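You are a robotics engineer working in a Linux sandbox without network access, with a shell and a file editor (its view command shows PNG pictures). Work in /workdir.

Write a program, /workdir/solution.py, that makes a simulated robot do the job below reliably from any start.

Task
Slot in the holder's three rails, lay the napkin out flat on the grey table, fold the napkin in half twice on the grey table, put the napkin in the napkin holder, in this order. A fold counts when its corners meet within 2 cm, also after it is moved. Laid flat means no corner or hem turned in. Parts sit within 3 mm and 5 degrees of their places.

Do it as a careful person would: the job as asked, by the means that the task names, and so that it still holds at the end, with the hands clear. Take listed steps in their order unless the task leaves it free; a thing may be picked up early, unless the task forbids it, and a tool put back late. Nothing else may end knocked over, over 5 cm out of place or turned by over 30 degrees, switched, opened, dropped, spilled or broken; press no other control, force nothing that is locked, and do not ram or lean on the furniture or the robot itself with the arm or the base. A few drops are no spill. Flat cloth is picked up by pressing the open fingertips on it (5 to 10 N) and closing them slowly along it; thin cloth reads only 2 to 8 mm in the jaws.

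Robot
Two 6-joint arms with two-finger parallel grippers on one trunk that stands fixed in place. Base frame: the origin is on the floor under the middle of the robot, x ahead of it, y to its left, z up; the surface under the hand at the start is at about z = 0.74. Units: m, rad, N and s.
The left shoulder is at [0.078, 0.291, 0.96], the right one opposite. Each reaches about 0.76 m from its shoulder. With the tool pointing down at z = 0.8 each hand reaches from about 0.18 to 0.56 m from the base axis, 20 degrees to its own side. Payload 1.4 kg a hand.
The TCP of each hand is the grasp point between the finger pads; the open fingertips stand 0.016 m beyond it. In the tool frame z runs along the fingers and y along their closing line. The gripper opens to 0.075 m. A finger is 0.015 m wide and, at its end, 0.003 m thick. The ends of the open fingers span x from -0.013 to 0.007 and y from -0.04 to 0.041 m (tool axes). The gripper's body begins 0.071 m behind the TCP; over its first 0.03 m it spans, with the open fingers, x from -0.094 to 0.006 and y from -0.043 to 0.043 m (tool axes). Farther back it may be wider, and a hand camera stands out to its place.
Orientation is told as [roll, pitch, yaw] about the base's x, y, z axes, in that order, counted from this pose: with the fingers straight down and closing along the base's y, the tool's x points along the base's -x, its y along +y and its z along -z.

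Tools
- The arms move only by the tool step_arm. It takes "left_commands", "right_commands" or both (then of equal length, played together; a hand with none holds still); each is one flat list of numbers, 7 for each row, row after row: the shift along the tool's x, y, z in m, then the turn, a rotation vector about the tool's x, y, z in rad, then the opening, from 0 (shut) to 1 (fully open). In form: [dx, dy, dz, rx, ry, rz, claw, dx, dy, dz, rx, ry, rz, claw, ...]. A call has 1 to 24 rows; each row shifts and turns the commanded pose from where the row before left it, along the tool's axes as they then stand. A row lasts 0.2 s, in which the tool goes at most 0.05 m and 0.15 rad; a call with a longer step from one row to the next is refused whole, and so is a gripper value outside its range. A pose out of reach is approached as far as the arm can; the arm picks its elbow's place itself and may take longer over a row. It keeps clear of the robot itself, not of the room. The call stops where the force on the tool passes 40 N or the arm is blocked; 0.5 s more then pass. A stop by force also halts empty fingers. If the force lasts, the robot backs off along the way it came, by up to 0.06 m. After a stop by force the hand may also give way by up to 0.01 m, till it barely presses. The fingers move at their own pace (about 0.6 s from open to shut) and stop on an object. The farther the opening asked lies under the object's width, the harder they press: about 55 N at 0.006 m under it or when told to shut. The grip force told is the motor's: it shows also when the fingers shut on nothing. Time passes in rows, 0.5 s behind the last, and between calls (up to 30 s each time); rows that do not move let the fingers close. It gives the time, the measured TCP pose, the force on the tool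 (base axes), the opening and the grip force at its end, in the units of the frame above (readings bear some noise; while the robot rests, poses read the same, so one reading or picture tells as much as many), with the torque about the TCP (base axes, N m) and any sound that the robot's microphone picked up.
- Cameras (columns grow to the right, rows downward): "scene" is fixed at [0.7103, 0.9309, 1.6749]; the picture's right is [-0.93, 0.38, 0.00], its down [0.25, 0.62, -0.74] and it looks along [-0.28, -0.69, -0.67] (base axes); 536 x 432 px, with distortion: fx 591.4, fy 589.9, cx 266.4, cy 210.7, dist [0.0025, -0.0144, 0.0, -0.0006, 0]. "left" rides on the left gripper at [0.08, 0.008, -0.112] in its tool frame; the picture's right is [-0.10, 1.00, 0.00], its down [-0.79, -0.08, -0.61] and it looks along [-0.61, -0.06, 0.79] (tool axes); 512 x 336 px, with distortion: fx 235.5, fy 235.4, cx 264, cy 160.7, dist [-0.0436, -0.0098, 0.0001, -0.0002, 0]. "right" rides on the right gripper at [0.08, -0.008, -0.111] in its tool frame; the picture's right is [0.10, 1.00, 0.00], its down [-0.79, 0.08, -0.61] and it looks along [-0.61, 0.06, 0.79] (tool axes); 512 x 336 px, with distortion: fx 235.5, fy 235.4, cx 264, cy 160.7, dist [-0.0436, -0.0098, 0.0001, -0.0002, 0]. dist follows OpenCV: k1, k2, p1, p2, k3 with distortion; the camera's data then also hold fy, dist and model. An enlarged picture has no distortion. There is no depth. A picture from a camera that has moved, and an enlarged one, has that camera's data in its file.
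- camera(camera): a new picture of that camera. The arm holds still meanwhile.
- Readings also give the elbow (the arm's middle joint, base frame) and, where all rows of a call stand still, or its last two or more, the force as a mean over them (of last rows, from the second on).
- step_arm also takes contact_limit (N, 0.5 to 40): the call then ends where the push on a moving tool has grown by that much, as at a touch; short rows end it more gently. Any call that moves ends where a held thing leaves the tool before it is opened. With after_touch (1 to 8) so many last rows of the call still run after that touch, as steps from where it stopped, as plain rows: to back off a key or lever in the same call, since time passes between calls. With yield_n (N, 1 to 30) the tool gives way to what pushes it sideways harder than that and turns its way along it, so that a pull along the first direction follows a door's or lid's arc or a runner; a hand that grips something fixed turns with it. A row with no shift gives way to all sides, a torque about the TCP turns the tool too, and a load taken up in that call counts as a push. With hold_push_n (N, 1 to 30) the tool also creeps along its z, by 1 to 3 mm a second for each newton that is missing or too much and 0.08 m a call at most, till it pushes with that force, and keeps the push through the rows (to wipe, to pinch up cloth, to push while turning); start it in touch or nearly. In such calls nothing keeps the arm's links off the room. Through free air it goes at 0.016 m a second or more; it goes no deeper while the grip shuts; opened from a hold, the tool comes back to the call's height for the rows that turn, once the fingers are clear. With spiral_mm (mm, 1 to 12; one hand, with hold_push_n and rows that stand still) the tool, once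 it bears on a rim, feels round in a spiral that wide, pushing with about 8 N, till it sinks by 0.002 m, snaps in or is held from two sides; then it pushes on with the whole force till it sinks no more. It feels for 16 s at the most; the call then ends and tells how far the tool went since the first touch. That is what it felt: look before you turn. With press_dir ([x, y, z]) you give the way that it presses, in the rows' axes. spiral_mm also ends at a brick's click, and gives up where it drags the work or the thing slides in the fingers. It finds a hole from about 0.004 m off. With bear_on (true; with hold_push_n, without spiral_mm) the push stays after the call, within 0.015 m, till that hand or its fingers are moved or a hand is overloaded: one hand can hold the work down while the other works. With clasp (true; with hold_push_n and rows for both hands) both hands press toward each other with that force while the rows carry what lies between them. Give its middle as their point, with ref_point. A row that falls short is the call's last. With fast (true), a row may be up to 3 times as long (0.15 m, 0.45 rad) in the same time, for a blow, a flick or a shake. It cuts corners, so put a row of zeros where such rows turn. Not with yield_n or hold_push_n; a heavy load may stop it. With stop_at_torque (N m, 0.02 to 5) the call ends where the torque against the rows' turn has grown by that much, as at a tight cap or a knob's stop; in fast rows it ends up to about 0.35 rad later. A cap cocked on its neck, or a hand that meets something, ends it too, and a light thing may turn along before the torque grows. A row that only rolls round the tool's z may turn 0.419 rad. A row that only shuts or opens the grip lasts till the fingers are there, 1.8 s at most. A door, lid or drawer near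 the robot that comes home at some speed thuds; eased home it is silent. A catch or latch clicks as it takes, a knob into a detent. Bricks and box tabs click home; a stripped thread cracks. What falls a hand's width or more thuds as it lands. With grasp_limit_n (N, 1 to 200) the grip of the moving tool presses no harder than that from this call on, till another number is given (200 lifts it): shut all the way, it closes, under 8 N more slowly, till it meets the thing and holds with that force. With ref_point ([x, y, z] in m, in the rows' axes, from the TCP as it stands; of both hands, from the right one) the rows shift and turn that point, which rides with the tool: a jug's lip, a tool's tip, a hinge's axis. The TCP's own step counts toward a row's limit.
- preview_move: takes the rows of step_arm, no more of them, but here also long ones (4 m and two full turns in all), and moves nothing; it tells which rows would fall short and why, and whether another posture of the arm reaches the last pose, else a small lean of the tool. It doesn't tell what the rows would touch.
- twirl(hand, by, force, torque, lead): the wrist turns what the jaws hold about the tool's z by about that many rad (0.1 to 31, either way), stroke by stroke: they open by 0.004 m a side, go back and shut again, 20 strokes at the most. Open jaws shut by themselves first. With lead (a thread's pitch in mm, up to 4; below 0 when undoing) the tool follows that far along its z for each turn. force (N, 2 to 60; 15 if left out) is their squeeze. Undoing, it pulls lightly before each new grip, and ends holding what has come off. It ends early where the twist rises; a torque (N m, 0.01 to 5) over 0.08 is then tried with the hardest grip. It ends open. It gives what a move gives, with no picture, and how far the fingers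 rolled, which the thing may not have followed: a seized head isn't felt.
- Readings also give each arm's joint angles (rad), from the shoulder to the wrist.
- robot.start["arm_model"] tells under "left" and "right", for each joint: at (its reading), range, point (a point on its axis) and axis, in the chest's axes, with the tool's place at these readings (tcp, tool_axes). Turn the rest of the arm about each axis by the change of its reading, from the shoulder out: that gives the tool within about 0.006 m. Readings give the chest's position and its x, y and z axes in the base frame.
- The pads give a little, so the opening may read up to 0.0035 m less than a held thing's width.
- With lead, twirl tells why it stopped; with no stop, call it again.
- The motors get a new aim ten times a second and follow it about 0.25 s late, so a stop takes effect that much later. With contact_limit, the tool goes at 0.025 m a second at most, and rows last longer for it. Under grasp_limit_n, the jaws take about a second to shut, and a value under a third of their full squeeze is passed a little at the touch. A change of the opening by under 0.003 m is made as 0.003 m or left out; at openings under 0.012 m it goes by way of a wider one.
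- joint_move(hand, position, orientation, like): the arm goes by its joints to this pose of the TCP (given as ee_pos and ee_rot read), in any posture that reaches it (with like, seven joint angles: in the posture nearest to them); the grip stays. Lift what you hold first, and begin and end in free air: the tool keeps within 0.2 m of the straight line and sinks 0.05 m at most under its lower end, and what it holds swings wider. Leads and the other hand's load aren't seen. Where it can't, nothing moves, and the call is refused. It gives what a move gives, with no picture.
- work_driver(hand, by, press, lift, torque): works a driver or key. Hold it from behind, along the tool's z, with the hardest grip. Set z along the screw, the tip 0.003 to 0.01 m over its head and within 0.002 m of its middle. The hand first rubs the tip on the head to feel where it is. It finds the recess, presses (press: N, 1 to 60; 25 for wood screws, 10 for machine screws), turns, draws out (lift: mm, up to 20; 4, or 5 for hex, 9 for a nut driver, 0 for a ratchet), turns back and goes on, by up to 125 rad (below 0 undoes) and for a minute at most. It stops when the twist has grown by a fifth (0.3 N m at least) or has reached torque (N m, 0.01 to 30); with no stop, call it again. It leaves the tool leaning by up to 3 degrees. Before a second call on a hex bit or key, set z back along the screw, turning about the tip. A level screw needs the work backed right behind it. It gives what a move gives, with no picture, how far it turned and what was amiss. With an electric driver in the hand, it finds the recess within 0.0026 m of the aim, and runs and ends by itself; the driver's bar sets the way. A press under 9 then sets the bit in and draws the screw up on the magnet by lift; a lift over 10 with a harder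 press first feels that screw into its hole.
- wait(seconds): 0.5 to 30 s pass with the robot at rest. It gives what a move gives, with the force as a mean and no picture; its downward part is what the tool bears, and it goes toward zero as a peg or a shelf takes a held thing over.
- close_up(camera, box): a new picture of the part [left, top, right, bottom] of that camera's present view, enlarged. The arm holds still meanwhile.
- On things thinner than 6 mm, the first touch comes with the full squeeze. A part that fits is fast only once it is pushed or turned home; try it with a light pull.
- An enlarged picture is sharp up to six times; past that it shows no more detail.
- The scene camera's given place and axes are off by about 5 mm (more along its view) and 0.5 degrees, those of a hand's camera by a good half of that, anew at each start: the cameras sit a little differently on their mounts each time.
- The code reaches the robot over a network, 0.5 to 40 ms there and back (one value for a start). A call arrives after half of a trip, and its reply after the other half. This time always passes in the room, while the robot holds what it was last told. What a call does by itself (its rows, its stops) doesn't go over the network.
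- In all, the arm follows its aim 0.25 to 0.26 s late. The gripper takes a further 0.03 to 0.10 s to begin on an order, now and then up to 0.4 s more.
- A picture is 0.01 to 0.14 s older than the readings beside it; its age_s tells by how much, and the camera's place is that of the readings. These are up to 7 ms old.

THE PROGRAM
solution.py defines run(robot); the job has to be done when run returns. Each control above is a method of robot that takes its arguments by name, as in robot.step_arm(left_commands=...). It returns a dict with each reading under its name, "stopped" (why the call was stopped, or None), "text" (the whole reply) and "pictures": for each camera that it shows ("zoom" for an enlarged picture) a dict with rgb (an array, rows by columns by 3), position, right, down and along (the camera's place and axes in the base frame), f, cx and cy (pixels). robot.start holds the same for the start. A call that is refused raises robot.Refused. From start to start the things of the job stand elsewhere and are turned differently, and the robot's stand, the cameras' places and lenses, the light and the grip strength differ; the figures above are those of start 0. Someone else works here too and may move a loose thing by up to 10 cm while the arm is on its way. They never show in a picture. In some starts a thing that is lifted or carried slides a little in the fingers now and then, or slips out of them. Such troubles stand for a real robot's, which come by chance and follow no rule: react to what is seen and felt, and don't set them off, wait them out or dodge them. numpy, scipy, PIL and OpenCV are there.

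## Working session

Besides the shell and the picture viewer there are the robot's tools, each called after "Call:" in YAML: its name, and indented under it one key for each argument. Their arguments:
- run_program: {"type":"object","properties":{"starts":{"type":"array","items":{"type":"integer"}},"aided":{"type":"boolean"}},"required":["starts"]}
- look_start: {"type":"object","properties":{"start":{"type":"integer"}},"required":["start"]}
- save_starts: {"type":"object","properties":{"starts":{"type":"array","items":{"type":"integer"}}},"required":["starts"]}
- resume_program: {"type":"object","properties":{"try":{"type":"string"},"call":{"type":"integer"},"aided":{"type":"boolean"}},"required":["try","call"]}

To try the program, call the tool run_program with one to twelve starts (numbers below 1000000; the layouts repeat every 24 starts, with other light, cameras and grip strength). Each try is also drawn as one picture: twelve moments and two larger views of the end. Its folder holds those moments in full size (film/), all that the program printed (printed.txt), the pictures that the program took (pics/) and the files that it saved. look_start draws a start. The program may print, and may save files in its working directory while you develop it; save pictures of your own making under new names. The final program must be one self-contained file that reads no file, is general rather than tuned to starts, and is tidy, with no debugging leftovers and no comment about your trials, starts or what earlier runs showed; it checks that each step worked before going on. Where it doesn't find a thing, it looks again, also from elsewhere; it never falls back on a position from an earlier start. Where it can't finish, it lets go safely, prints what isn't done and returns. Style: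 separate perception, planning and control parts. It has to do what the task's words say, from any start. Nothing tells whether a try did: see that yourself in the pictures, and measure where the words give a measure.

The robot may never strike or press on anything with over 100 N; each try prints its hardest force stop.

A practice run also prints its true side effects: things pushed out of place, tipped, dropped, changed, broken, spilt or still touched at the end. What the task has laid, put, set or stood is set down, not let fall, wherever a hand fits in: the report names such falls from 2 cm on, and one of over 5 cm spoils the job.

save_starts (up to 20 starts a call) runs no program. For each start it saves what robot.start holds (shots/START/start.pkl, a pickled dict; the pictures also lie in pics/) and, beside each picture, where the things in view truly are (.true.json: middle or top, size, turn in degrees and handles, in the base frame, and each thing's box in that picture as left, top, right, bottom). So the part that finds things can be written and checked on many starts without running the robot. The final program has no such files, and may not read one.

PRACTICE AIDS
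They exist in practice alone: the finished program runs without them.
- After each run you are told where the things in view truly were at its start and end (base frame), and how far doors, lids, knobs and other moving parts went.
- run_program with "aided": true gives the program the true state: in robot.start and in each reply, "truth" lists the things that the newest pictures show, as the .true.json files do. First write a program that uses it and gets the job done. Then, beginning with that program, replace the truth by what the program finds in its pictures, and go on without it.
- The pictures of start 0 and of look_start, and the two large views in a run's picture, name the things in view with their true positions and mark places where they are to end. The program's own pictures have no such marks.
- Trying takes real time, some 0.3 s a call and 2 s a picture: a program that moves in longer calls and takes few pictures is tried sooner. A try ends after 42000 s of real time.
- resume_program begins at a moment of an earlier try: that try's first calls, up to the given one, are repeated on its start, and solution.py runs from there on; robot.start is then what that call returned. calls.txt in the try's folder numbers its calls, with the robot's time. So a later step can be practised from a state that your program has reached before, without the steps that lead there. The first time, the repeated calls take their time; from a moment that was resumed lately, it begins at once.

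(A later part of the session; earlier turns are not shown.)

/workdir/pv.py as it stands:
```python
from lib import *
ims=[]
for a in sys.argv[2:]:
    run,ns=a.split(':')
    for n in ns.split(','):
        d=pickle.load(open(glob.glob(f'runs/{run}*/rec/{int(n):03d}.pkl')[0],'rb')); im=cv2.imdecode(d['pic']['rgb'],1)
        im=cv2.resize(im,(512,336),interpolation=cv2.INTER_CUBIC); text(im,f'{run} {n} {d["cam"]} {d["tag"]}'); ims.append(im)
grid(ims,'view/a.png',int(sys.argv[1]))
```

```bash
cd /workdir && for s in 265 266; do grep -v "^    t=\|cal chi\|RESYNC" runs/126_start$s/log.txt | awk '/^FOLD1/{p++} p==1{print}' | grep  "^HEM\|pic\|held\|MEND\|^NAPKIN z-tow\|^NAPKIN z-laid\|^NAPKIN check" | cut -c1-130 | awk '/pic/{printf "%s %s,", $2,$4; next} {print}' ; echo; done
```

```text
110 before,111 z-before,HEM before 0.002 0.0409 [[-3, -12, 5], [-6, -9, 3], [329, -5, 1], [325, -8, 15], [18, -143, 39], [91, -189, 66]]
112 trace,113 corner,114 z-ready,HEM ready 0.0731 0.0017 [[1, -11, 1], [-1, -8, 1], [333, -1, -1], [331, -4, 13], [3, -120, 44], [46, -129, 50]]
115 ready,116 z-at,HEM at 0.0731 0.0017 [[18, 3, 24], [9, 4, 7], [333, -1, -1], [331, -5, 13], [47, -53, 44], [49, -126, 33]]
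117 at,  held [ 3. 13.]
118 z-aside,HEM aside 0.0022 0.0017 [[21, 3, 30], [11, 7, 15], [333, -1, -1], [331, -5, 13], [27, -44, 12], [49, -126, 32]]
119 z-at0.32,HEM at0.32 0.0022 0.0017 [[-103, -5, 361], [-111, 2, 358], [-116, -21, 28], [-89, -21, 29], [-111, -49, 340], [-109, -132, 305]]
120 at0.32,121 z-at0.12,HEM at0.12 0.0022 0.0017 [[120, -1, 142], [110, 5, 134], [28, -35, -1], [55, -44, -1], [119, -45, 122], [135, -132, 109]]
122 at0.12,123 at0.12,124 z-at0.065,HEM at0.065 0.0022 0.0017 [[67, -3, 87], [60, 5, 76], [1, -1, -1], [27, -11, -1], [70, -47, 66], [95, -131, 60]]
125 at0.065,126 at0.065,127 z-at0.012,HEM at0.012 0.0022 0.0017 [[20, -2, 29], [18, 5, 24], [2, 1, -1], [27, -9, -1], [23, -46, 10], [48, -131, 11]]
128 z-land,HEM land 0.0022 0.0017 [[20, -3, 32], [18, 3, 26], [2, 1, -1], [27, -9, -1], [25, -47, 12], [50, -132, 11]]
129 z-left,HEM left 0.0389 0.0017 [[1, -4, 7], [0, -1, 1], [2, 1, -1], [27, -9, -1], [-5, 22, 92], [50, -132, 11]]
130 w-mend,131 s-mend,MEND 8 [0. 0.] [[0.0, -7.0], [1.0, -2.0]]
132 s-mend,133 z-check,NAPKIN check4 open 0.26 top 0.757 [[417, -38, 749], [417, -34, 743], [420, -33, 741], [441, -50, 741]] sides [28.  7.  4. 27.]
134 z-check,NAPKIN check4 open 0.26 top 0.757 [[429, -99, 747], [425, -98, 743], [425, -94, 741], [448, -79, 741]] sides [28.  6.  4. 27.]
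135 z-check,NAPKIN check4 open 0.26 top 0.757 [[470, -146, 746], [464, -148, 743], [462, -145, 741], [471, -119, 741]] sides [27.  7.  4. 28.]
136 w-table-top,NAPKIN check4 open 0.26 top 0.757 [[470, -146, 746], [464, -148, 743], [462, -145, 741], [471, -119, 741]] sides [27.  7.  4. 28.]
137 s-table-top,138 over,139 under,140 z-under,HEM under 0.0392 0.0605 [[122, -72, 6], [122, -78, 3], [120, -80, 1], [96, -67, 1], [0, -28, 25], [45, 25, 4]]
141 z-tow,NAPKIN z-tow open 0.2 top 0.837 [[465, 6, 746], [461, 4, 743], [460, 9, 741], [473, 33, 741]] sides [29.  5.  5. 27.]
142 z-laid,NAPKIN z-laid open 0.24 top 0.791 [[458, 234, 753], [457, 224, 753], [457, 233, 750], [454, 233, 749]] sides [ 6. 10.  9.  3.]
143 z-laid,144 z-inside,145 w-holder-top,NAPKIN check4 open 0.26 top 0.769 [[458, 233, 754], [457, 224, 753], [457, 233, 750], [454, 233, 749]] sides [6. 9. 9. 3.]
146 s-holder-top,147 w-holder-low,148 s-holder-low,149 inspect,150 inspect,
90 before,91 z-before,HEM before 0.0019 0.0409 [[317, -1, 2], [307, -4, 13], [-19, -20, 9], [-15, -21, 1], [14, -142, 36], [89, -190, 69]]
92 trace,93 corner,94 z-ready,HEM ready 0.0729 0.0019 [[336, -2, 0], [327, -4, 11], [1, 1, 8], [5, 1, -1], [5, -118, 46], [48, -129, 50]]
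95 ready,96 z-at,HEM at 0.0729 0.0019 [[336, -2, 0], [327, -4, 11], [13, 16, 15], [15, 16, 4], [45, -51, 46], [47, -129, 32]]
97 at,  held [12. 22.]
98 z-aside,HEM aside 0.0021 0.0019 [[336, -2, 0], [327, -4, 11], [14, 14, 16], [14, 10, 5], [26, -42, 15], [47, -129, 32]]
99 z-at0.32,HEM at0.32 0.0021 0.0019 [[-99, 6, 32], [-85, -2, 36], [-113, 4, 359], [-129, -1, 347], [-113, -53, 349], [-109, -138, 307]]
100 at0.32,101 z-at0.32,HEM at0.32 0.0021 0.0019 [[-98, -13, 23], [-81, -11, 29], [-118, 6, 352], [-135, -4, 341], [-114, -50, 343], [-108, -137, 312]]
102 at0.32,103 z-at0.12,HEM at0.12 0.0021 0.0019 [[10, -24, -1], [33, -36, -2], [103, 3, 134], [93, -8, 122], [115, -51, 131], [132, -137, 110]]
104 at0.12,105 at0.12,106 z-at0.065,HEM at0.065 0.0021 0.0019 [[-2, 2, -1], [20, -10, -2], [47, 4, 70], [42, -9, 55], [60, -51, 69], [86, -137, 63]]
107 at0.065,108 at0.065,109 z-at0.012,HEM at0.012 0.0021 0.0019 [[-2, 2, -1], [21, -9, -2], [2, 9, 16], [7, 6, 6], [13, -50, 12], [38, -138, 11]]
110 z-land,HEM land 0.0021 0.0019 [[-2, 2, -1], [21, -9, -2], [1, 7, 14], [7, 4, 4], [14, -51, 13], [44, -138, 10]]
111 z-left,HEM left 0.0391 0.0019 [[-2, 2, -1], [21, -9, -2], [-2, 7, 12], [-2, 6, 0], [-15, 21, 94], [43, -138, 10]]
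112 w-mend,113 s-mend,MEND 5 [-0. -0.] [[0.0, 4.0], [-2.0, 4.0]]
114 s-mend,115 z-check,NAPKIN check4 open 0.26 top 0.758 [[397, -8, 741], [416, -25, 740], [399, -4, 754], [398, -5, 741]] sides [ 3. 26. 30. 13.]
116 z-check,NAPKIN check4 open 0.26 top 0.756 [[407, -181, 741], [429, -168, 740], [404, -179, 754], [404, -180, 741]] sides [ 3. 26. 31. 13.]
117 z-check,NAPKIN check4 open 0.26 top 0.755 [[460, -248, 741], [469, -223, 740], [457, -248, 754], [457, -248, 741]] sides [ 3. 27. 31. 13.]
118 w-table-top,NAPKIN check4 open 0.26 top 0.755 [[460, -248, 741], [469, -223, 740], [457, -248, 754], [457, -248, 741]] sides [ 3. 27. 31. 13.]
119 s-table-top,120 over,121 under,122 z-under,HEM under 0.0409 0.0596 [[125, -81, 1], [102, -69, 0], [125, -84, 14], [125, -84, 2], [-1, -27, 25], [44, 22, -2]]
123 z-tow,NAPKIN z-tow open 0.2 top 0.837 [[452, -92, 741], [466, -70, 740], [449, -91, 752], [449, -92, 742]] sides [ 3. 26. 30. 10.]
124 z-laid,NAPKIN z-laid open 0.24 top 0.789 [[448, 126, 749], [447, 127, 749], [444, 127, 759], [444, 126, 751]] sides [ 4.  1. 10.  8.]
125 z-laid,126 z-inside,127 w-holder-top,NAPKIN check4 open 0.26 top 0.762 [[448, 126, 749], [447, 127, 749], [444, 127, 759], [444, 126, 751]] sides [ 4.  1. 10.  8.]
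128 s-holder-top,129 w-holder-low,130 s-holder-low,131 inspect,132 inspect,
```

```bash
cd /workdir && python pv.py 4 126_start265:109,120,122,125,131,137 126_start266:89,102,104,107,113,119
```

```text
(no output)
```

View /workdir/view/a.png

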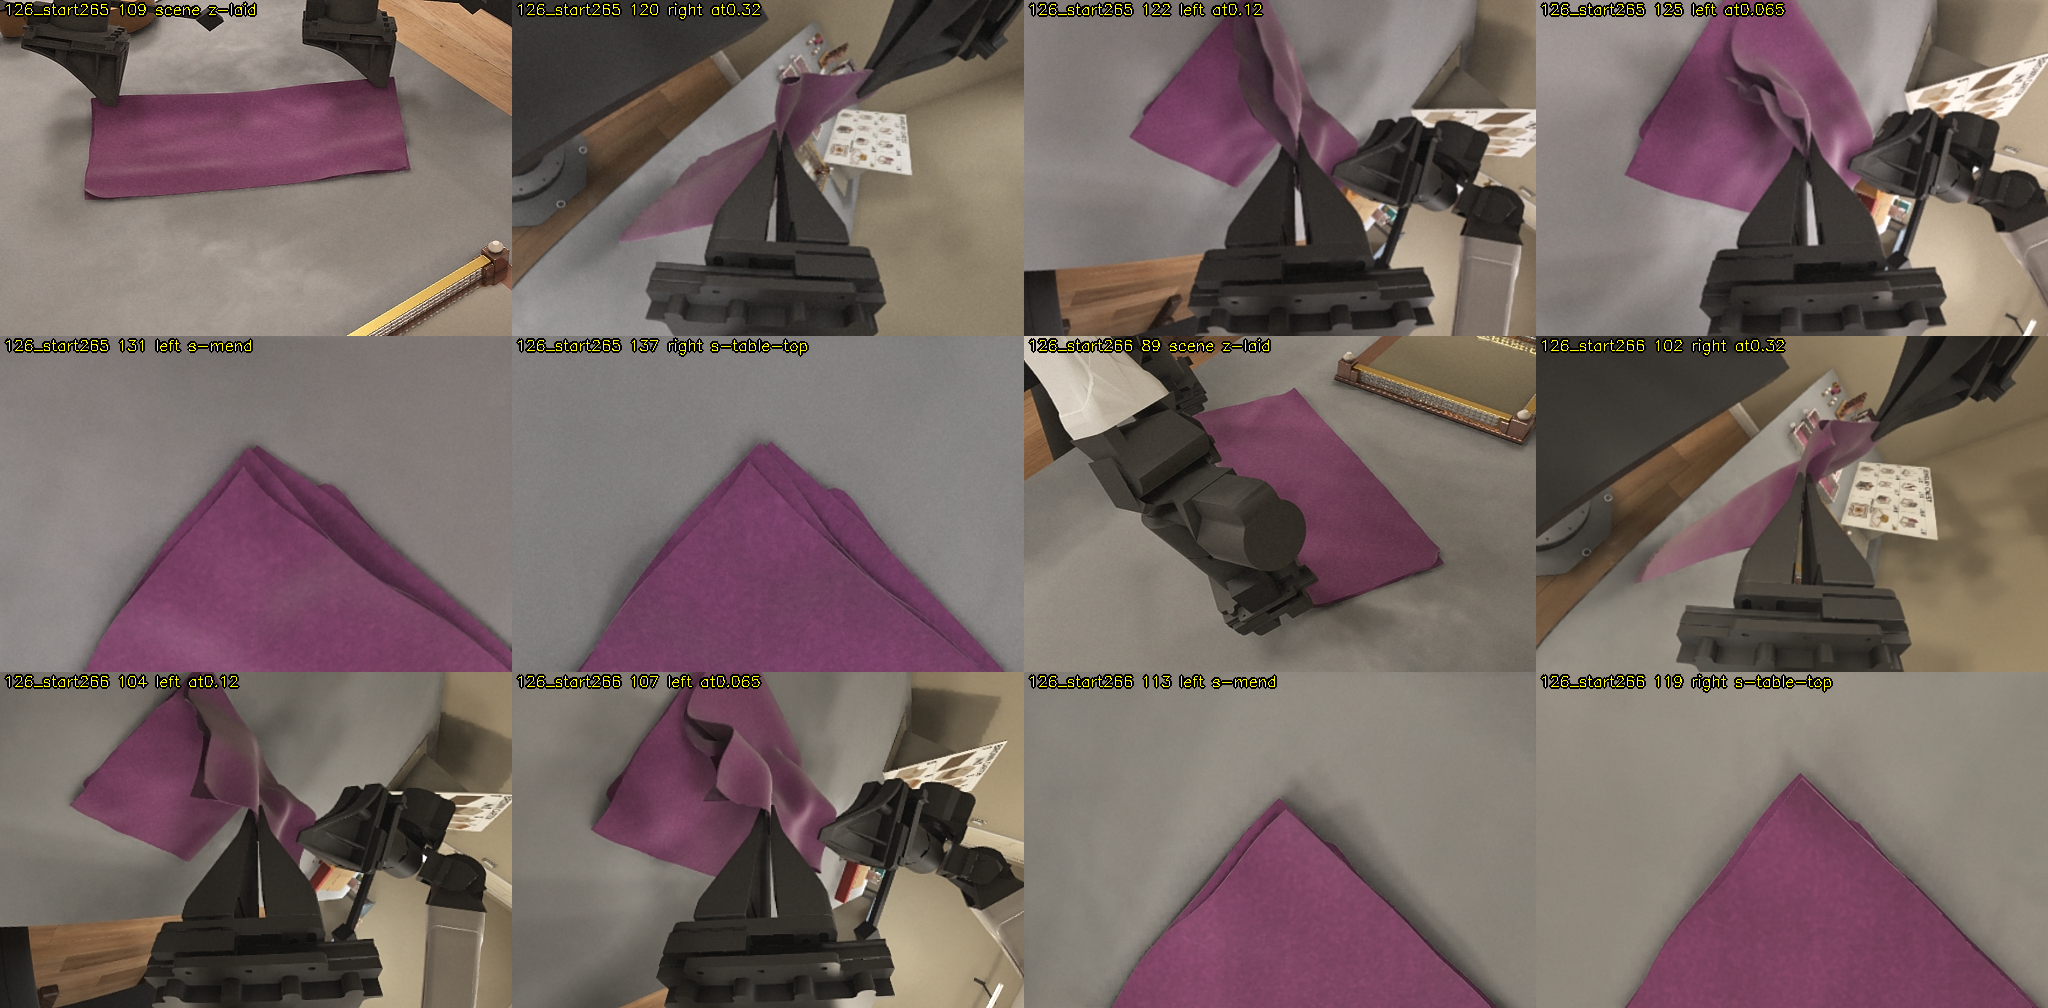

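```bash
cd /workdir && cat parts/p72_cloth.py; grep -n "TABLE_BEFORE" parts/p*.py | cut -c1-200; grep -n -A28 "^def plan_slide\|^def slide_" parts/p4*.py | cut -d- -f3- ; cat expc.py
```

```text
# =============================================================================
# The job: handling cloth
# =============================================================================

def tilted(pose, angle):
    """The pose with one finger lowered and the other raised."""
    return pose.turned(angle * unit(np.cross(pose.R[:, 1], UP)), pose @ FINGERTIP)


class ClothHands:
    """Pinches, lifts and lays the napkin."""

    PRESS = 8.0
    HOLDS = 0.0006

    def __init__(self, bench):
        self.bench, self.rig, self.drifts = bench, bench.rig, {}

    def holding(self):
        return [arm for arm in self.bench.arms if arm.opening == 0 and arm.width > self.HOLDS]

    def touch_down(self, poses):
        """Lowers the fingertips from just over the table onto it. Gives the poses at the height where they stand."""
        for depth in (0.006, 0.014):
            down = {arm: Way(pose.shifted(-depth * UP)) for arm, pose in poses.items()
                    if depth < 0.01 or arm.miss[2] > -0.003}
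            if down and not self.rig.move(down, speed=0.006, free=False):
                break
        for arm in poses:
            arm.stay()
        return {arm: tip_pose(arm.tip, pose.R) for arm, pose in poses.items()}

    def rock(self, standing, on_table=()):
        """Presses the standing fingertips down, and rocks them till both bear."""
        self.rig.move(*[{arm: Way(tilted(pose, 0.01 * part), push=-self.PRESS * UP) for arm, pose in standing.items()}
                        for part in (1.0, 1.1, -1.0, -1.1, 0.0, 0.1)], speed=0.05, free=False)
        for arm in standing:
            log('  pressed', arm.name, ((arm.tip - standing[arm] @ FINGERTIP) * 1000).round(1), 'tilt %.1f' % np.degrees(arm.pose.R[2, 1]))  #DEV
            if arm in on_table:
                self.bench.calibration.add_touch(arm, TABLE_Z + 0.001)
            arm.stay()
            arm.lead[:3] = 0.0

    def pinch(self, poses, opening, on_table=(), within=np.inf):
        """Presses the open fingertips on the cloth, within so much of their places, and shuts them. Gives the arms that hold none.

        drifts then tells how far each hand was drawn toward the finger that bore harder."""
        rig = self.rig
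        if not rig.move({arm: Way(pose.shifted(0.015 * UP), opening) for arm, pose in poses.items()}, speed=0.025, settle=0.002):
            self.withdraw(poses)
            return list(poses)
        standing = self.touch_down(poses)
        slips = {arm: at_height(standing[arm].p - pose.p, 0.0) for arm, pose in poses.items()}
        log('  slips', {a.name: (s @ poses[a].R[:, 1] * 1000).round(1) for a, s in slips.items()})  #DEV
        if any(abs(slips[arm] @ pose.R[:, 1]) > within for arm, pose in poses.items()):
            rig.move({arm: Way(arm.goal.shifted(0.012 * UP)) for arm in poses}, speed=0.012)
            rig.move({arm: Way(pose.shifted(0.015 * UP - slips[arm])) for arm, pose in poses.items()}, speed=0.025, settle=0.002)
            standing = self.touch_down({arm: pose.shifted(-slips[arm]) for arm, pose in poses.items()})
            log('  slips', {a.name: ((standing[a].p - p.p) @ p.R[:, 1] * 1000).round(1) for a, p in poses.items()})  #DEV
        self.rock(standing, on_table)
        ends, tips = {arm: arm.goal for arm in poses}, {arm: arm.tip for arm in poses}
        for press in self.PRESS * np.array([0.9, 0.4, 0.1, -0.1]):
            done = rig.move({arm: Way(end, 0.0, -press * UP) for arm, end in ends.items()},
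                            *[{arm: Way(push=-(press - less) * UP) for arm in poses} for less in (0.4, 0.8)],
                            speed=0.009, free=False)
            if done and all(arm.squeeze > 30 or arm.width < self.HOLDS for arm in poses):
                break
        self.drifts = {arm: (arm.tip - tip) @ arm.pose.R[:, 1] for arm, tip in tips.items()}
        rig.move({arm: Way(arm.goal.shifted(0.012 * UP)) for arm in poses}, speed=0.012)
        peep(rig, 'shut', poses)  #DEV
        log('  widths', {a.name: a.width for a in poses}, opening, 'drifts', [round(1000 * float(d), 1) for d in self.drifts.values()])  #DEV
        return [arm for arm in poses if arm not in self.holding()]

    def unpinch(self, arms, opening):
        """Undoes a pinch: the fingertips press the cloth flat again as they open."""
        self.rig.move({arm: Way(arm.goal.shifted(-0.012 * UP), push=-4.0 * UP) for arm in arms},
                      {arm: Way(opening=opening, push=-4.2 * UP) for arm in arms}, speed=0.009, free=False)
        self.withdraw(arms)

    def withdraw(self, arms):
        for arm in arms:
            arm.stay()
        self.rig.move({arm: Way(arm.goal.shifted(0.015 * UP)) for arm in arms},
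                      {arm: Way(backed_off(arm.goal.shifted(0.04 * UP), 0.04)) for arm in arms}, speed=0.025)

    def let_go(self, arms, opening=0.04):
        self.rig.move({arm: Way(arm.goal.shifted(0.001 * UP), opening) for arm in arms},
                      *[{arm: Way(arm.goal.shifted(rise * UP)) for arm in arms} for rise in (0.002, 0.004)], speed=0.025)
        self.withdraw(arms)

    def put_down(self):
        """Lowers what the hands still hold to the table, and lets go of it."""
        arms = self.holding()
        if arms:
            drop = min(arm.tip[2] - TABLE_Z - 0.01 - 0.02 * abs(arm.pose.R[2, 1]) for arm in arms)
            low = {arm: arm.goal.shifted(-drop * UP) for arm in arms}
            self.rig.move({arm: Way(pose) for arm, pose in low.items()}, speed=0.015, free=False)
            self.rig.move({arm: Way(opening=0.04) for arm in arms}, {arm: Way(backed_off(arm.goal, 0.07)) for arm in arms}, speed=0.015, free=False)

    def bear_on(self, poses):
        self.rig.move({arm: Way(pose.shifted(0.015 * UP)) for arm, pose in poses.items()}, speed=0.025, settle=0.003)
        self.rock(self.touch_down(poses))

    def press_along(self, *strokes):
        """Presses the open fingertips on the cloth, and takes it along through strokes, each a list of poses for each arm.

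        The hands go from one stroke to the next in turn, so that one of them always holds the cloth down."""
        for number, paths in enumerate(strokes):
            firsts = {arm: poses[0] for arm, poses in paths.items()}
            if number == 0:
                self.bench.travel({arm: hovering(pose) for arm, pose in firsts.items()}, 0.06)
                self.bear_on(firsts)
            else:
                for arm, pose in firsts.items():
                    self.rig.move({arm: Way(arm.goal.shifted(0.025 * UP))}, {arm: Way(pose.shifted(0.03 * UP))}, speed=0.025, free=False)
                    self.bear_on({arm: pose})
            slips = {arm: arm.tip - pose @ FINGERTIP for arm, pose in firsts.items()}
            self.rig.move(*[{arm: Way(pose.shifted(slips[arm]), push=-6.0 * UP) for arm, pose in zip(paths, poses)}
                            for poses in list(zip(*paths.values()))[1:]], speed=0.012, free=False)
            if len(paths) > 1: zoom(self.rig, 'z-comb', [.37, -.13, .74], .25)  #DEV
            if len(strokes) > 1 and number == 0 and 'release' in DEV: self.withdraw(paths); self.rig.robot.wait(seconds=2); zoom(self.rig, 'z-comb-free', [.37, -.13, .74], .25)  #DEV
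        self.withdraw(strokes[-1])

    def slide(self, spots, motion):
        """Slides the cloth by a motion, with one hand on one of these spots. Tells whether a hand could."""
        paths = plan_slide(self.bench.arms, spots, motion, self.bench.holder)
        log('SLIDE', paths and [(a.name, (p[0] @ FINGERTIP).round(3), (p[-1] @ FINGERTIP).round(3), round(motion.yaw, 2)) for a, p in paths.items()])  #DEV
        if paths:
            self.bench.rest([arm for arm in self.bench.arms if arm not in paths])
            self.press_along(paths)
        return bool(paths)

    @staticmethod
    def abreast(yaws, middle, across, span, tilt=0.0):
        """The leg that holds the hands so far apart about a middle; across points to the left hand.

        tilt leans the fingers away from the robot. They lean toward each other as the span and the arms' reach need it."""
        leg = {}
        for arm, yaw in yaws.items():
            tip = middle + arm.side * span / 2 * across
            lean = np.clip(max(4 * (0.28 - span), 9 * (norm((tip - arm.chain.base)[:2]) - 0.485)), 0.0, 0.6)
            leg[arm] = Way(tip_pose(tip, rot(-tilt * across) @ tool_axes(yaw, -arm.side * lean * across)))
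        return leg

    def stretch(self, yaws, middle, across, span, most):
        """Draws the hands apart till the cloth between them is taut. Gives that span."""
        left, right = self.rig.left, self.rig.right
        reached = (left.tip - right.tip) @ across
        while span < most and len(self.holding()) == 2:
            span, before = min(span + 0.015, most), reached
            self.rig.move(self.abreast(yaws, middle, across, span), speed=0.015, free=False)
            reached = (left.tip - right.tip) @ across
            log(f'  stretch {span:.3f} reached {reached:.3f}', left.width, right.width)  #DEV
            if reached < span - 0.014 or reached < min(span - 0.006, before + 0.008):
                return reached - 0.004
        return span
parts/p00_head.py:13:TABLE_Z, TABLE_BEFORE = 0.74, 0.29
parts/p44_grips.py:60:        fits &= ((tip + shifts)[:, None] + pads)[..., 0].min(axis=1) > holder.p[0] - TABLE_BEFORE + 0.005
parts/p44_grips.py:146:    ahead = max(np.clip(tips[:, 0].mean(), 0.32, 0.47) - tips[:, 0].mean(), holder.p[0] - TABLE_BEFORE - 0.03 - points[:, 0].min())
parts/p44_grips.py:208:        self.holder, self.edge = holder, holder.p[0] - TABLE_BEFORE
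parts/p74_spread.py:128:        return max(np.interp(y, (0.15, 0.2), (0.22, 0.245)), x - TABLE_BEFORE + 0.008)
parts/p74_spread.py:133:        return max(self.bench.holder.p[0] - TABLE_BEFORE + 0.035, NEAREST_X)
parts/p44_grips.py:162:def plan_slide(arms, spots, motion, holder):
    """One arm's stroke that takes one of these spots along with a motion. None if no arm can."""
    for spot in spots:
        middle = (2 * spot + motion @ spot) / 3
        for arm in sorted(arms, key=lambda arm: norm(spot + motion @ spot - 2 * arm.chain.base)):
            yaws = heading(outward(arm, middle)) - motion.yaw / 2 + np.array([0.0, 0.5, -0.5, 1.0, -1.0, 1.5, -1.5])
            poses = stroke(arm, spot, motion, yaws, holder)
            if poses:
                return {arm: poses}
    return None


def plan_turn(arms, frames, holder):
    """Strokes of both hands that take the spread napkin from each of these frames to the next. None if the arms can't."""
    strokes = []
    for begin, end in zip(frames, frames[1:]):
        motion = end @ begin.inverse()
        for across in np.pi / 2 - motion.yaw / 2 + np.array([0.0, 0.3, -0.3, 0.6, 0.9]):
            both = {arm: stroke(arm, begin.p + 0.115 * arm.side * direction(across), motion,
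                                -motion.yaw / 2 - arm.side * np.array([0.3, 0.6, 0.0, 0.9]), holder) for arm in arms}
            if all(both.values()) and min(clearance(dict(zip(both, poses))) for poses in zip(*both.values())) > 0.03:
                strokes.append(both)
                break
        else:
            return None
    return strokes


def plan_shear(arms, sheet, by, holder):
def scoop_axes(psi,th,side): return tool_axes(psi+side*np.pi/2,th*direction(psi))
def low_pose(low,axes,opening):
    up=axes[:,1]*np.sign(axes[2,1]); return tip_pose(low+(opening/2+0.003)*up,axes)
def guarded(f):
    def run(robot):
        try: f(robot)
        except KeyboardInterrupt: log('watchdog')
        except Exception:
            import traceback; log('ERROR',traceback.format_exc())
    return run
import glob
def from_half(robot,run='104',which=0):
    f=sorted(glob.glob(f'/workdir/runs/{run}_start{start_number()}/ck_half_*.pkl'),key=lambda s:int(s.split('_')[-1][:-4]))[which]
    b,extra=restore(Bench,robot,f); DEV['limit']=700; DEV['judge']=lambda *a:True
    F=Folder(b); place=half_place(b.holder); c=F.crease=object.__new__(CreasePoses); left=b.rig.left
    c.end=place@flat_pose([0.0,-HALF_SIDE/2,0.0],np.pi/2)
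    hs=[(c.end@Pose([c.BITE-.003,0,.012],rot([0,-t,0]))).inverse()@left.goal for t in np.arange(-4,12)*.1]
    c.holds={left:min(hs,key=lambda h:abs(h.R[2,1]))}
    return b,F,Sheet(place,HALVED)
def from_quarter(robot,f):
    b,extra=restore(Bench,robot,'/workdir/runs/'+f); DEV['limit']=700; DEV['judge']=lambda *a:True
    return b,Folder(b),Sheet(Pose(*extra['frame']),QUARTERED)
def crease_shot(rig,crease,tag):
    DEV['tag']='w-'+tag; v=rig.look('left'); DEV['tag']='c-'+tag; rig.zoom(rig.left.tip*[1,1,0]+[0,0,TABLE_Z+.01],.05,'left',v); zoom(rig,'z-'+tag,crease@[.03,-.02,.01],.09)
    log('HEM',tag,rig.left.width,(crease.inverse() @ np.array([*corners_true(), rig.left.tip, rig.right.tip]) * 1000).round().astype(int).tolist())
```

```bash
cd /workdir && sed -n 150,161p parts/p44_grips.py; sed -n 200,262p parts/p44_grips.py; grep -n -A22 "^def pinch_pose" parts/p42_poses.py; ls runs/126_start26[56]/ck_* runs/126_start278/ck_* runs/123_start251/ck_q* runs/123_start243/ck_q*; grep -h "^SLIDE" runs/126_start26[56]/log.txt runs/123_start247/log.txt; grep -B3 "CHECKPOINT quarter" runs/126_start26[56]/log.txt runs/123_start2{43,51}/log.txt | grep -o "start.*real=[0-9]*" | cut -c1-60
```

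```text
def stroke(arm, spot, motion, yaws, holder):
    """The arm's poses that take a spot on the table along with a motion, from the first of these yaws that it can. Or None."""
    frames = [Pose(spot).toward(motion @ Pose(spot), part) for part in (0.0, 0.33, 0.67, 1.0)]
    for yaw in yaws:
        poses = [pinch_pose(arm, frame.p, yaw + frame.yaw, 0.0, holder, np.interp(frame.p[0], (0.29, 0.39), (-0.4, 0.0)))[0]
                 for frame in frames]
        if None not in poses:
            return poses
    return None


class Comb:
    """Strokes of both hands that push a spread napkin's near hem over the table's edge, and pull it back by the far one.

    ends has, for each hand, the near and the far end of the cloth in its lane."""

    INSET = 0.045

    def __init__(self, arms, napkin, holder):
        self.holder, self.edge = holder, holder.p[0] - TABLE_BEFORE
        x, y, _ = napkin.points.T
        self.ends = {}
        for arm in arms:
            lane = napkin.centre[1] + np.clip(np.ptp(y[np.abs(x - napkin.centre[0]) < 0.004]) / 2 - 0.065, 0.075, 0.095) * arm.side
            tracks = [x[np.abs(y - lane - finger) < 0.004] for finger in (-0.03, 0.03)]
            if min(map(len, tracks)) > 0:
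                ends = max(map(min, tracks)), min(map(max, tracks))
                self.ends[arm] = np.array([[end, lane, TABLE_Z] for end in ends])
        self.nears, self.fars = np.array([ends[:, 0] for ends in self.ends.values()]).reshape(-1, 2).T
        self.spread = len(self.ends) == 2 and (self.fars - self.nears).min() > 0.19

    def both(self, spots, motion):
        strokes = {arm: stroke(arm, spot, motion, -arm.side * np.array([0.0, 0.3, 0.6]), self.holder) for arm, spot in spots.items()}
        return strokes if all(strokes.values()) else None

    def push_and_pull(self, middle):
        """Both strokes, or None if the arms can't make them. The first comes back till most of the cloth lies on the table."""
        tuck = NAPKIN_SIDE - (self.fars - self.nears).min()
        way = min(self.nears.max() + np.clip(tuck + 0.035, 0.085, 0.125), self.fars.min() - 0.125) - self.edge
        pushed = min(way, self.fars.min() - self.edge - 0.185)
        spots = {arm: np.array([max(self.edge + 0.018, 0.2) + way, *ends[0, 1:]]) for arm, ends in self.ends.items()}
        out, back = (self.both(spots, Pose([-length, 0.0, 0.0])) for length in (way, pushed))
        pull = self.pull(middle, pushed, (way - pushed) / 3)
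        log('COMB', (self.nears * 1000).round(), (self.fars * 1000).round(), f'edge {self.edge:.3f} way {way:.3f} {pushed:.3f}', bool(out), bool(pull))  #DEV
        return [{arm: out[arm] + back[arm][-1:] for arm in out}, pull] if out and back and pull else None

    def pull(self, middle, pushed=0.0, deeper=0.0):
        """The stroke that squares the far hem, and draws the napkin as near to this middle as the arms can. Or None."""
        inset = self.INSET + deeper
        spots = {arm: ends[1] - [pushed + inset, 0.0, 0.0] for arm, ends in self.ends.items()}
        left, right = spots.values()
        line = flat_pose((left + right) / 2, np.clip(heading(left - right) - np.pi / 2, -0.2, 0.2))
        for short in (-0.02, 0.0, 0.02, 0.04):
            strokes = self.both(spots, Pose(middle + [NAPKIN_SIDE / 2 - inset - short, 0.0, 0.0]) @ line.inverse())
            if strokes:
                log('PULL', short, round(line.yaw, 2))  #DEV
                return strokes
        return None


def choose_edge(napkin, arm, holder, shun):
    """Grips on a hem a hand's width from the likeliest corner that the arm reaches, and then on that corner. None if there is none."""
    for corner in sorted(grip_choices(napkin), key=lambda corner: tip_cost(corner, shun)):
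        grips = [Grip(arm, corner, outward(arm, corner.point), Grip.NARROW)]
        for (hem, inward), way in itertools.product(itertools.permutations(corner.hems), (0.1, 0.07)):
            beside = napkin.points[np.abs((napkin.points - corner.point) @ hem - way) < 0.003]
            edge = min(beside, key=inward.dot, default=corner.point)
            if norm(edge - corner.point - way * hem) < 0.02:
                grips.append(Grip(arm, Corner(edge, inward, (hem, -hem), 4.5), -hem, Grip.NARROW))
        reached = [grip for grip in grips if grip.plan(napkin.mask, holder)]
        if grips[0] in reached:
            edges = sorted(reached[1:], key=lambda grip: grip.cost + 0.4 * abs(grip.yaw_ahead) - 15 * norm(grip.corner.point - corner.point))
            return edges[:1] + grips[:1]
    return None
82:def pinch_pose(arm, point, yaw, swerve, holder, lean=0.0):
83-    """A reachable pose with both fingertips level at this point, turned from yaw by swerve at most, and its cost.
84-
85-    It leans by lean or more, if it can."""
86-    turns = np.arange(-int(swerve / 0.13), int(swerve / 0.13) + 1) * 0.13
87-    for cost, turn, lean in sorted((abs(turn) + 0.8 * abs(part - lean), turn, part) for turn in turns
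88-                                   for part in np.arange(-6, 7) * 0.1):
89-        pose = carry_pose(point, yaw + turn, lean)
90-        if can_pinch(arm, pose, holder):
91-            return pose, cost
92-    return None, np.inf
93-
94-
95-def view_pose(arm, target, yaw, height, slant=0.31):
96-    """A reachable pose from which the arm's camera, about so high, sees the target clear of the fingers."""
97-    sight = unit([-0.3, 0.0, 0.95])
98-    for back in np.arange(0.0, 0.4, 0.03):
99-        for lift in (height, height - 0.03, height - 0.06):
100-            eye = target + lift * (UP - slant * direction(yaw)) - back * outward(arm, target)
101-            eye[0] = max(eye[0], NEAREST_X)
102-            axes = tool_axes(yaw)
103-            turn = np.cross(axes @ sight, unit(target - eye))
104-            axes = rot(unit(turn) * np.arcsin(norm(turn))) @ axes
runs/123_start243/ck_quarter_454.pkl
runs/123_start251/ck_quarter_359.pkl
runs/123_start251/ck_quarter_955.pkl
runs/126_start265/ck_flat_392.pkl
runs/126_start265/ck_half_425.pkl
runs/126_start265/ck_quarter_481.pkl
runs/126_start265/ck_rails.pkl
runs/126_start265/ck_round_144.pkl
runs/126_start265/ck_round_202.pkl
runs/126_start265/ck_round_231.pkl
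runs/126_start265/ck_round_247.pkl
runs/126_start265/ck_round_262.pkl
runs/126_start265/ck_round_290.pkl
runs/126_start265/ck_round_314.pkl
runs/126_start265/ck_round_328.pkl
runs/126_start265/ck_round_340.pkl
runs/126_start265/ck_round_367.pkl
runs/126_start266/ck_flat_355.pkl
runs/126_start266/ck_half_394.pkl
runs/126_start266/ck_quarter_459.pkl
runs/126_start266/ck_rails.pkl
runs/126_start266/ck_round_147.pkl
runs/126_start266/ck_round_234.pkl
runs/126_start266/ck_round_260.pkl
runs/126_start266/ck_round_278.pkl
runs/126_start266/ck_round_305.pkl
runs/126_start278/ck_flat_332.pkl
runs/126_start278/ck_flat_672.pkl
runs/126_start278/ck_half_396.pkl
runs/126_start278/ck_half_713.pkl
runs/126_start278/ck_quarter_462.pkl
runs/126_start278/ck_quarter_788.pkl
runs/126_start278/ck_rails.pkl
runs/126_start278/ck_round_144.pkl
runs/126_start278/ck_round_223.pkl
runs/126_start278/ck_round_259.pkl
runs/126_start278/ck_round_291.pkl
runs/126_start278/ck_round_471.pkl
runs/126_start278/ck_round_545.pkl
runs/126_start278/ck_round_576.pkl
runs/126_start278/ck_round_612.pkl
SLIDE [('right', array([ 0.412, -0.048,  0.74 ]), array([ 0.348, -0.009,  0.74 ]), 0.8)]
SLIDE [('right', array([ 0.412, -0.07 ,  0.74 ]), array([ 0.316, -0.028,  0.74 ]), 0.8)]
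SLIDE [('right', array([ 0.324, -0.032,  0.74 ]), array([ 0.269, -0.068,  0.74 ]), 0.78)]
SLIDE [('right', array([ 0.505, -0.145,  0.74 ]), array([ 0.56, -0.03,  0.74]), 1.3)]
SLIDE [('right', array([ 0.569, -0.058,  0.74 ]), array([ 0.548, -0.015,  0.74 ]), 0.72)]
SLIDE [('right', array([ 0.472, -0.13 ,  0.74 ]), array([ 0.555, -0.135,  0.74 ]), 1.3)]
SLIDE [('right', array([ 0.553, -0.145,  0.74 ]), array([ 0.543, -0.116,  0.74 ]), 0.77)]
SLIDE [('right', array([ 0.54 , -0.175,  0.74 ]), array([ 0.466, -0.136,  0.74 ]), 1.3)]
SLIDE [('right', array([ 0.501, -0.158,  0.74 ]), array([ 0.452, -0.118,  0.74 ]), 0.89)]
start265/log.txt-    t=758.6 real=1435
start265/log.txt-    t=761.2 real=1436
start266/log.txt-    t=676.6 real=1338
start266/log.txt-    t=679.2 real=1340
start243/log.txt-    t=684.8 real=1281
start243/log.txt-    t=687.3 real=1282
start251/log.txt-    t=510.0 real=1024
start251/log.txt-    t=512.6 real=1025
start251/log.txt-    t=1450.4 real=3133
start251/log.txt-    t=1452.9 real=3134
```

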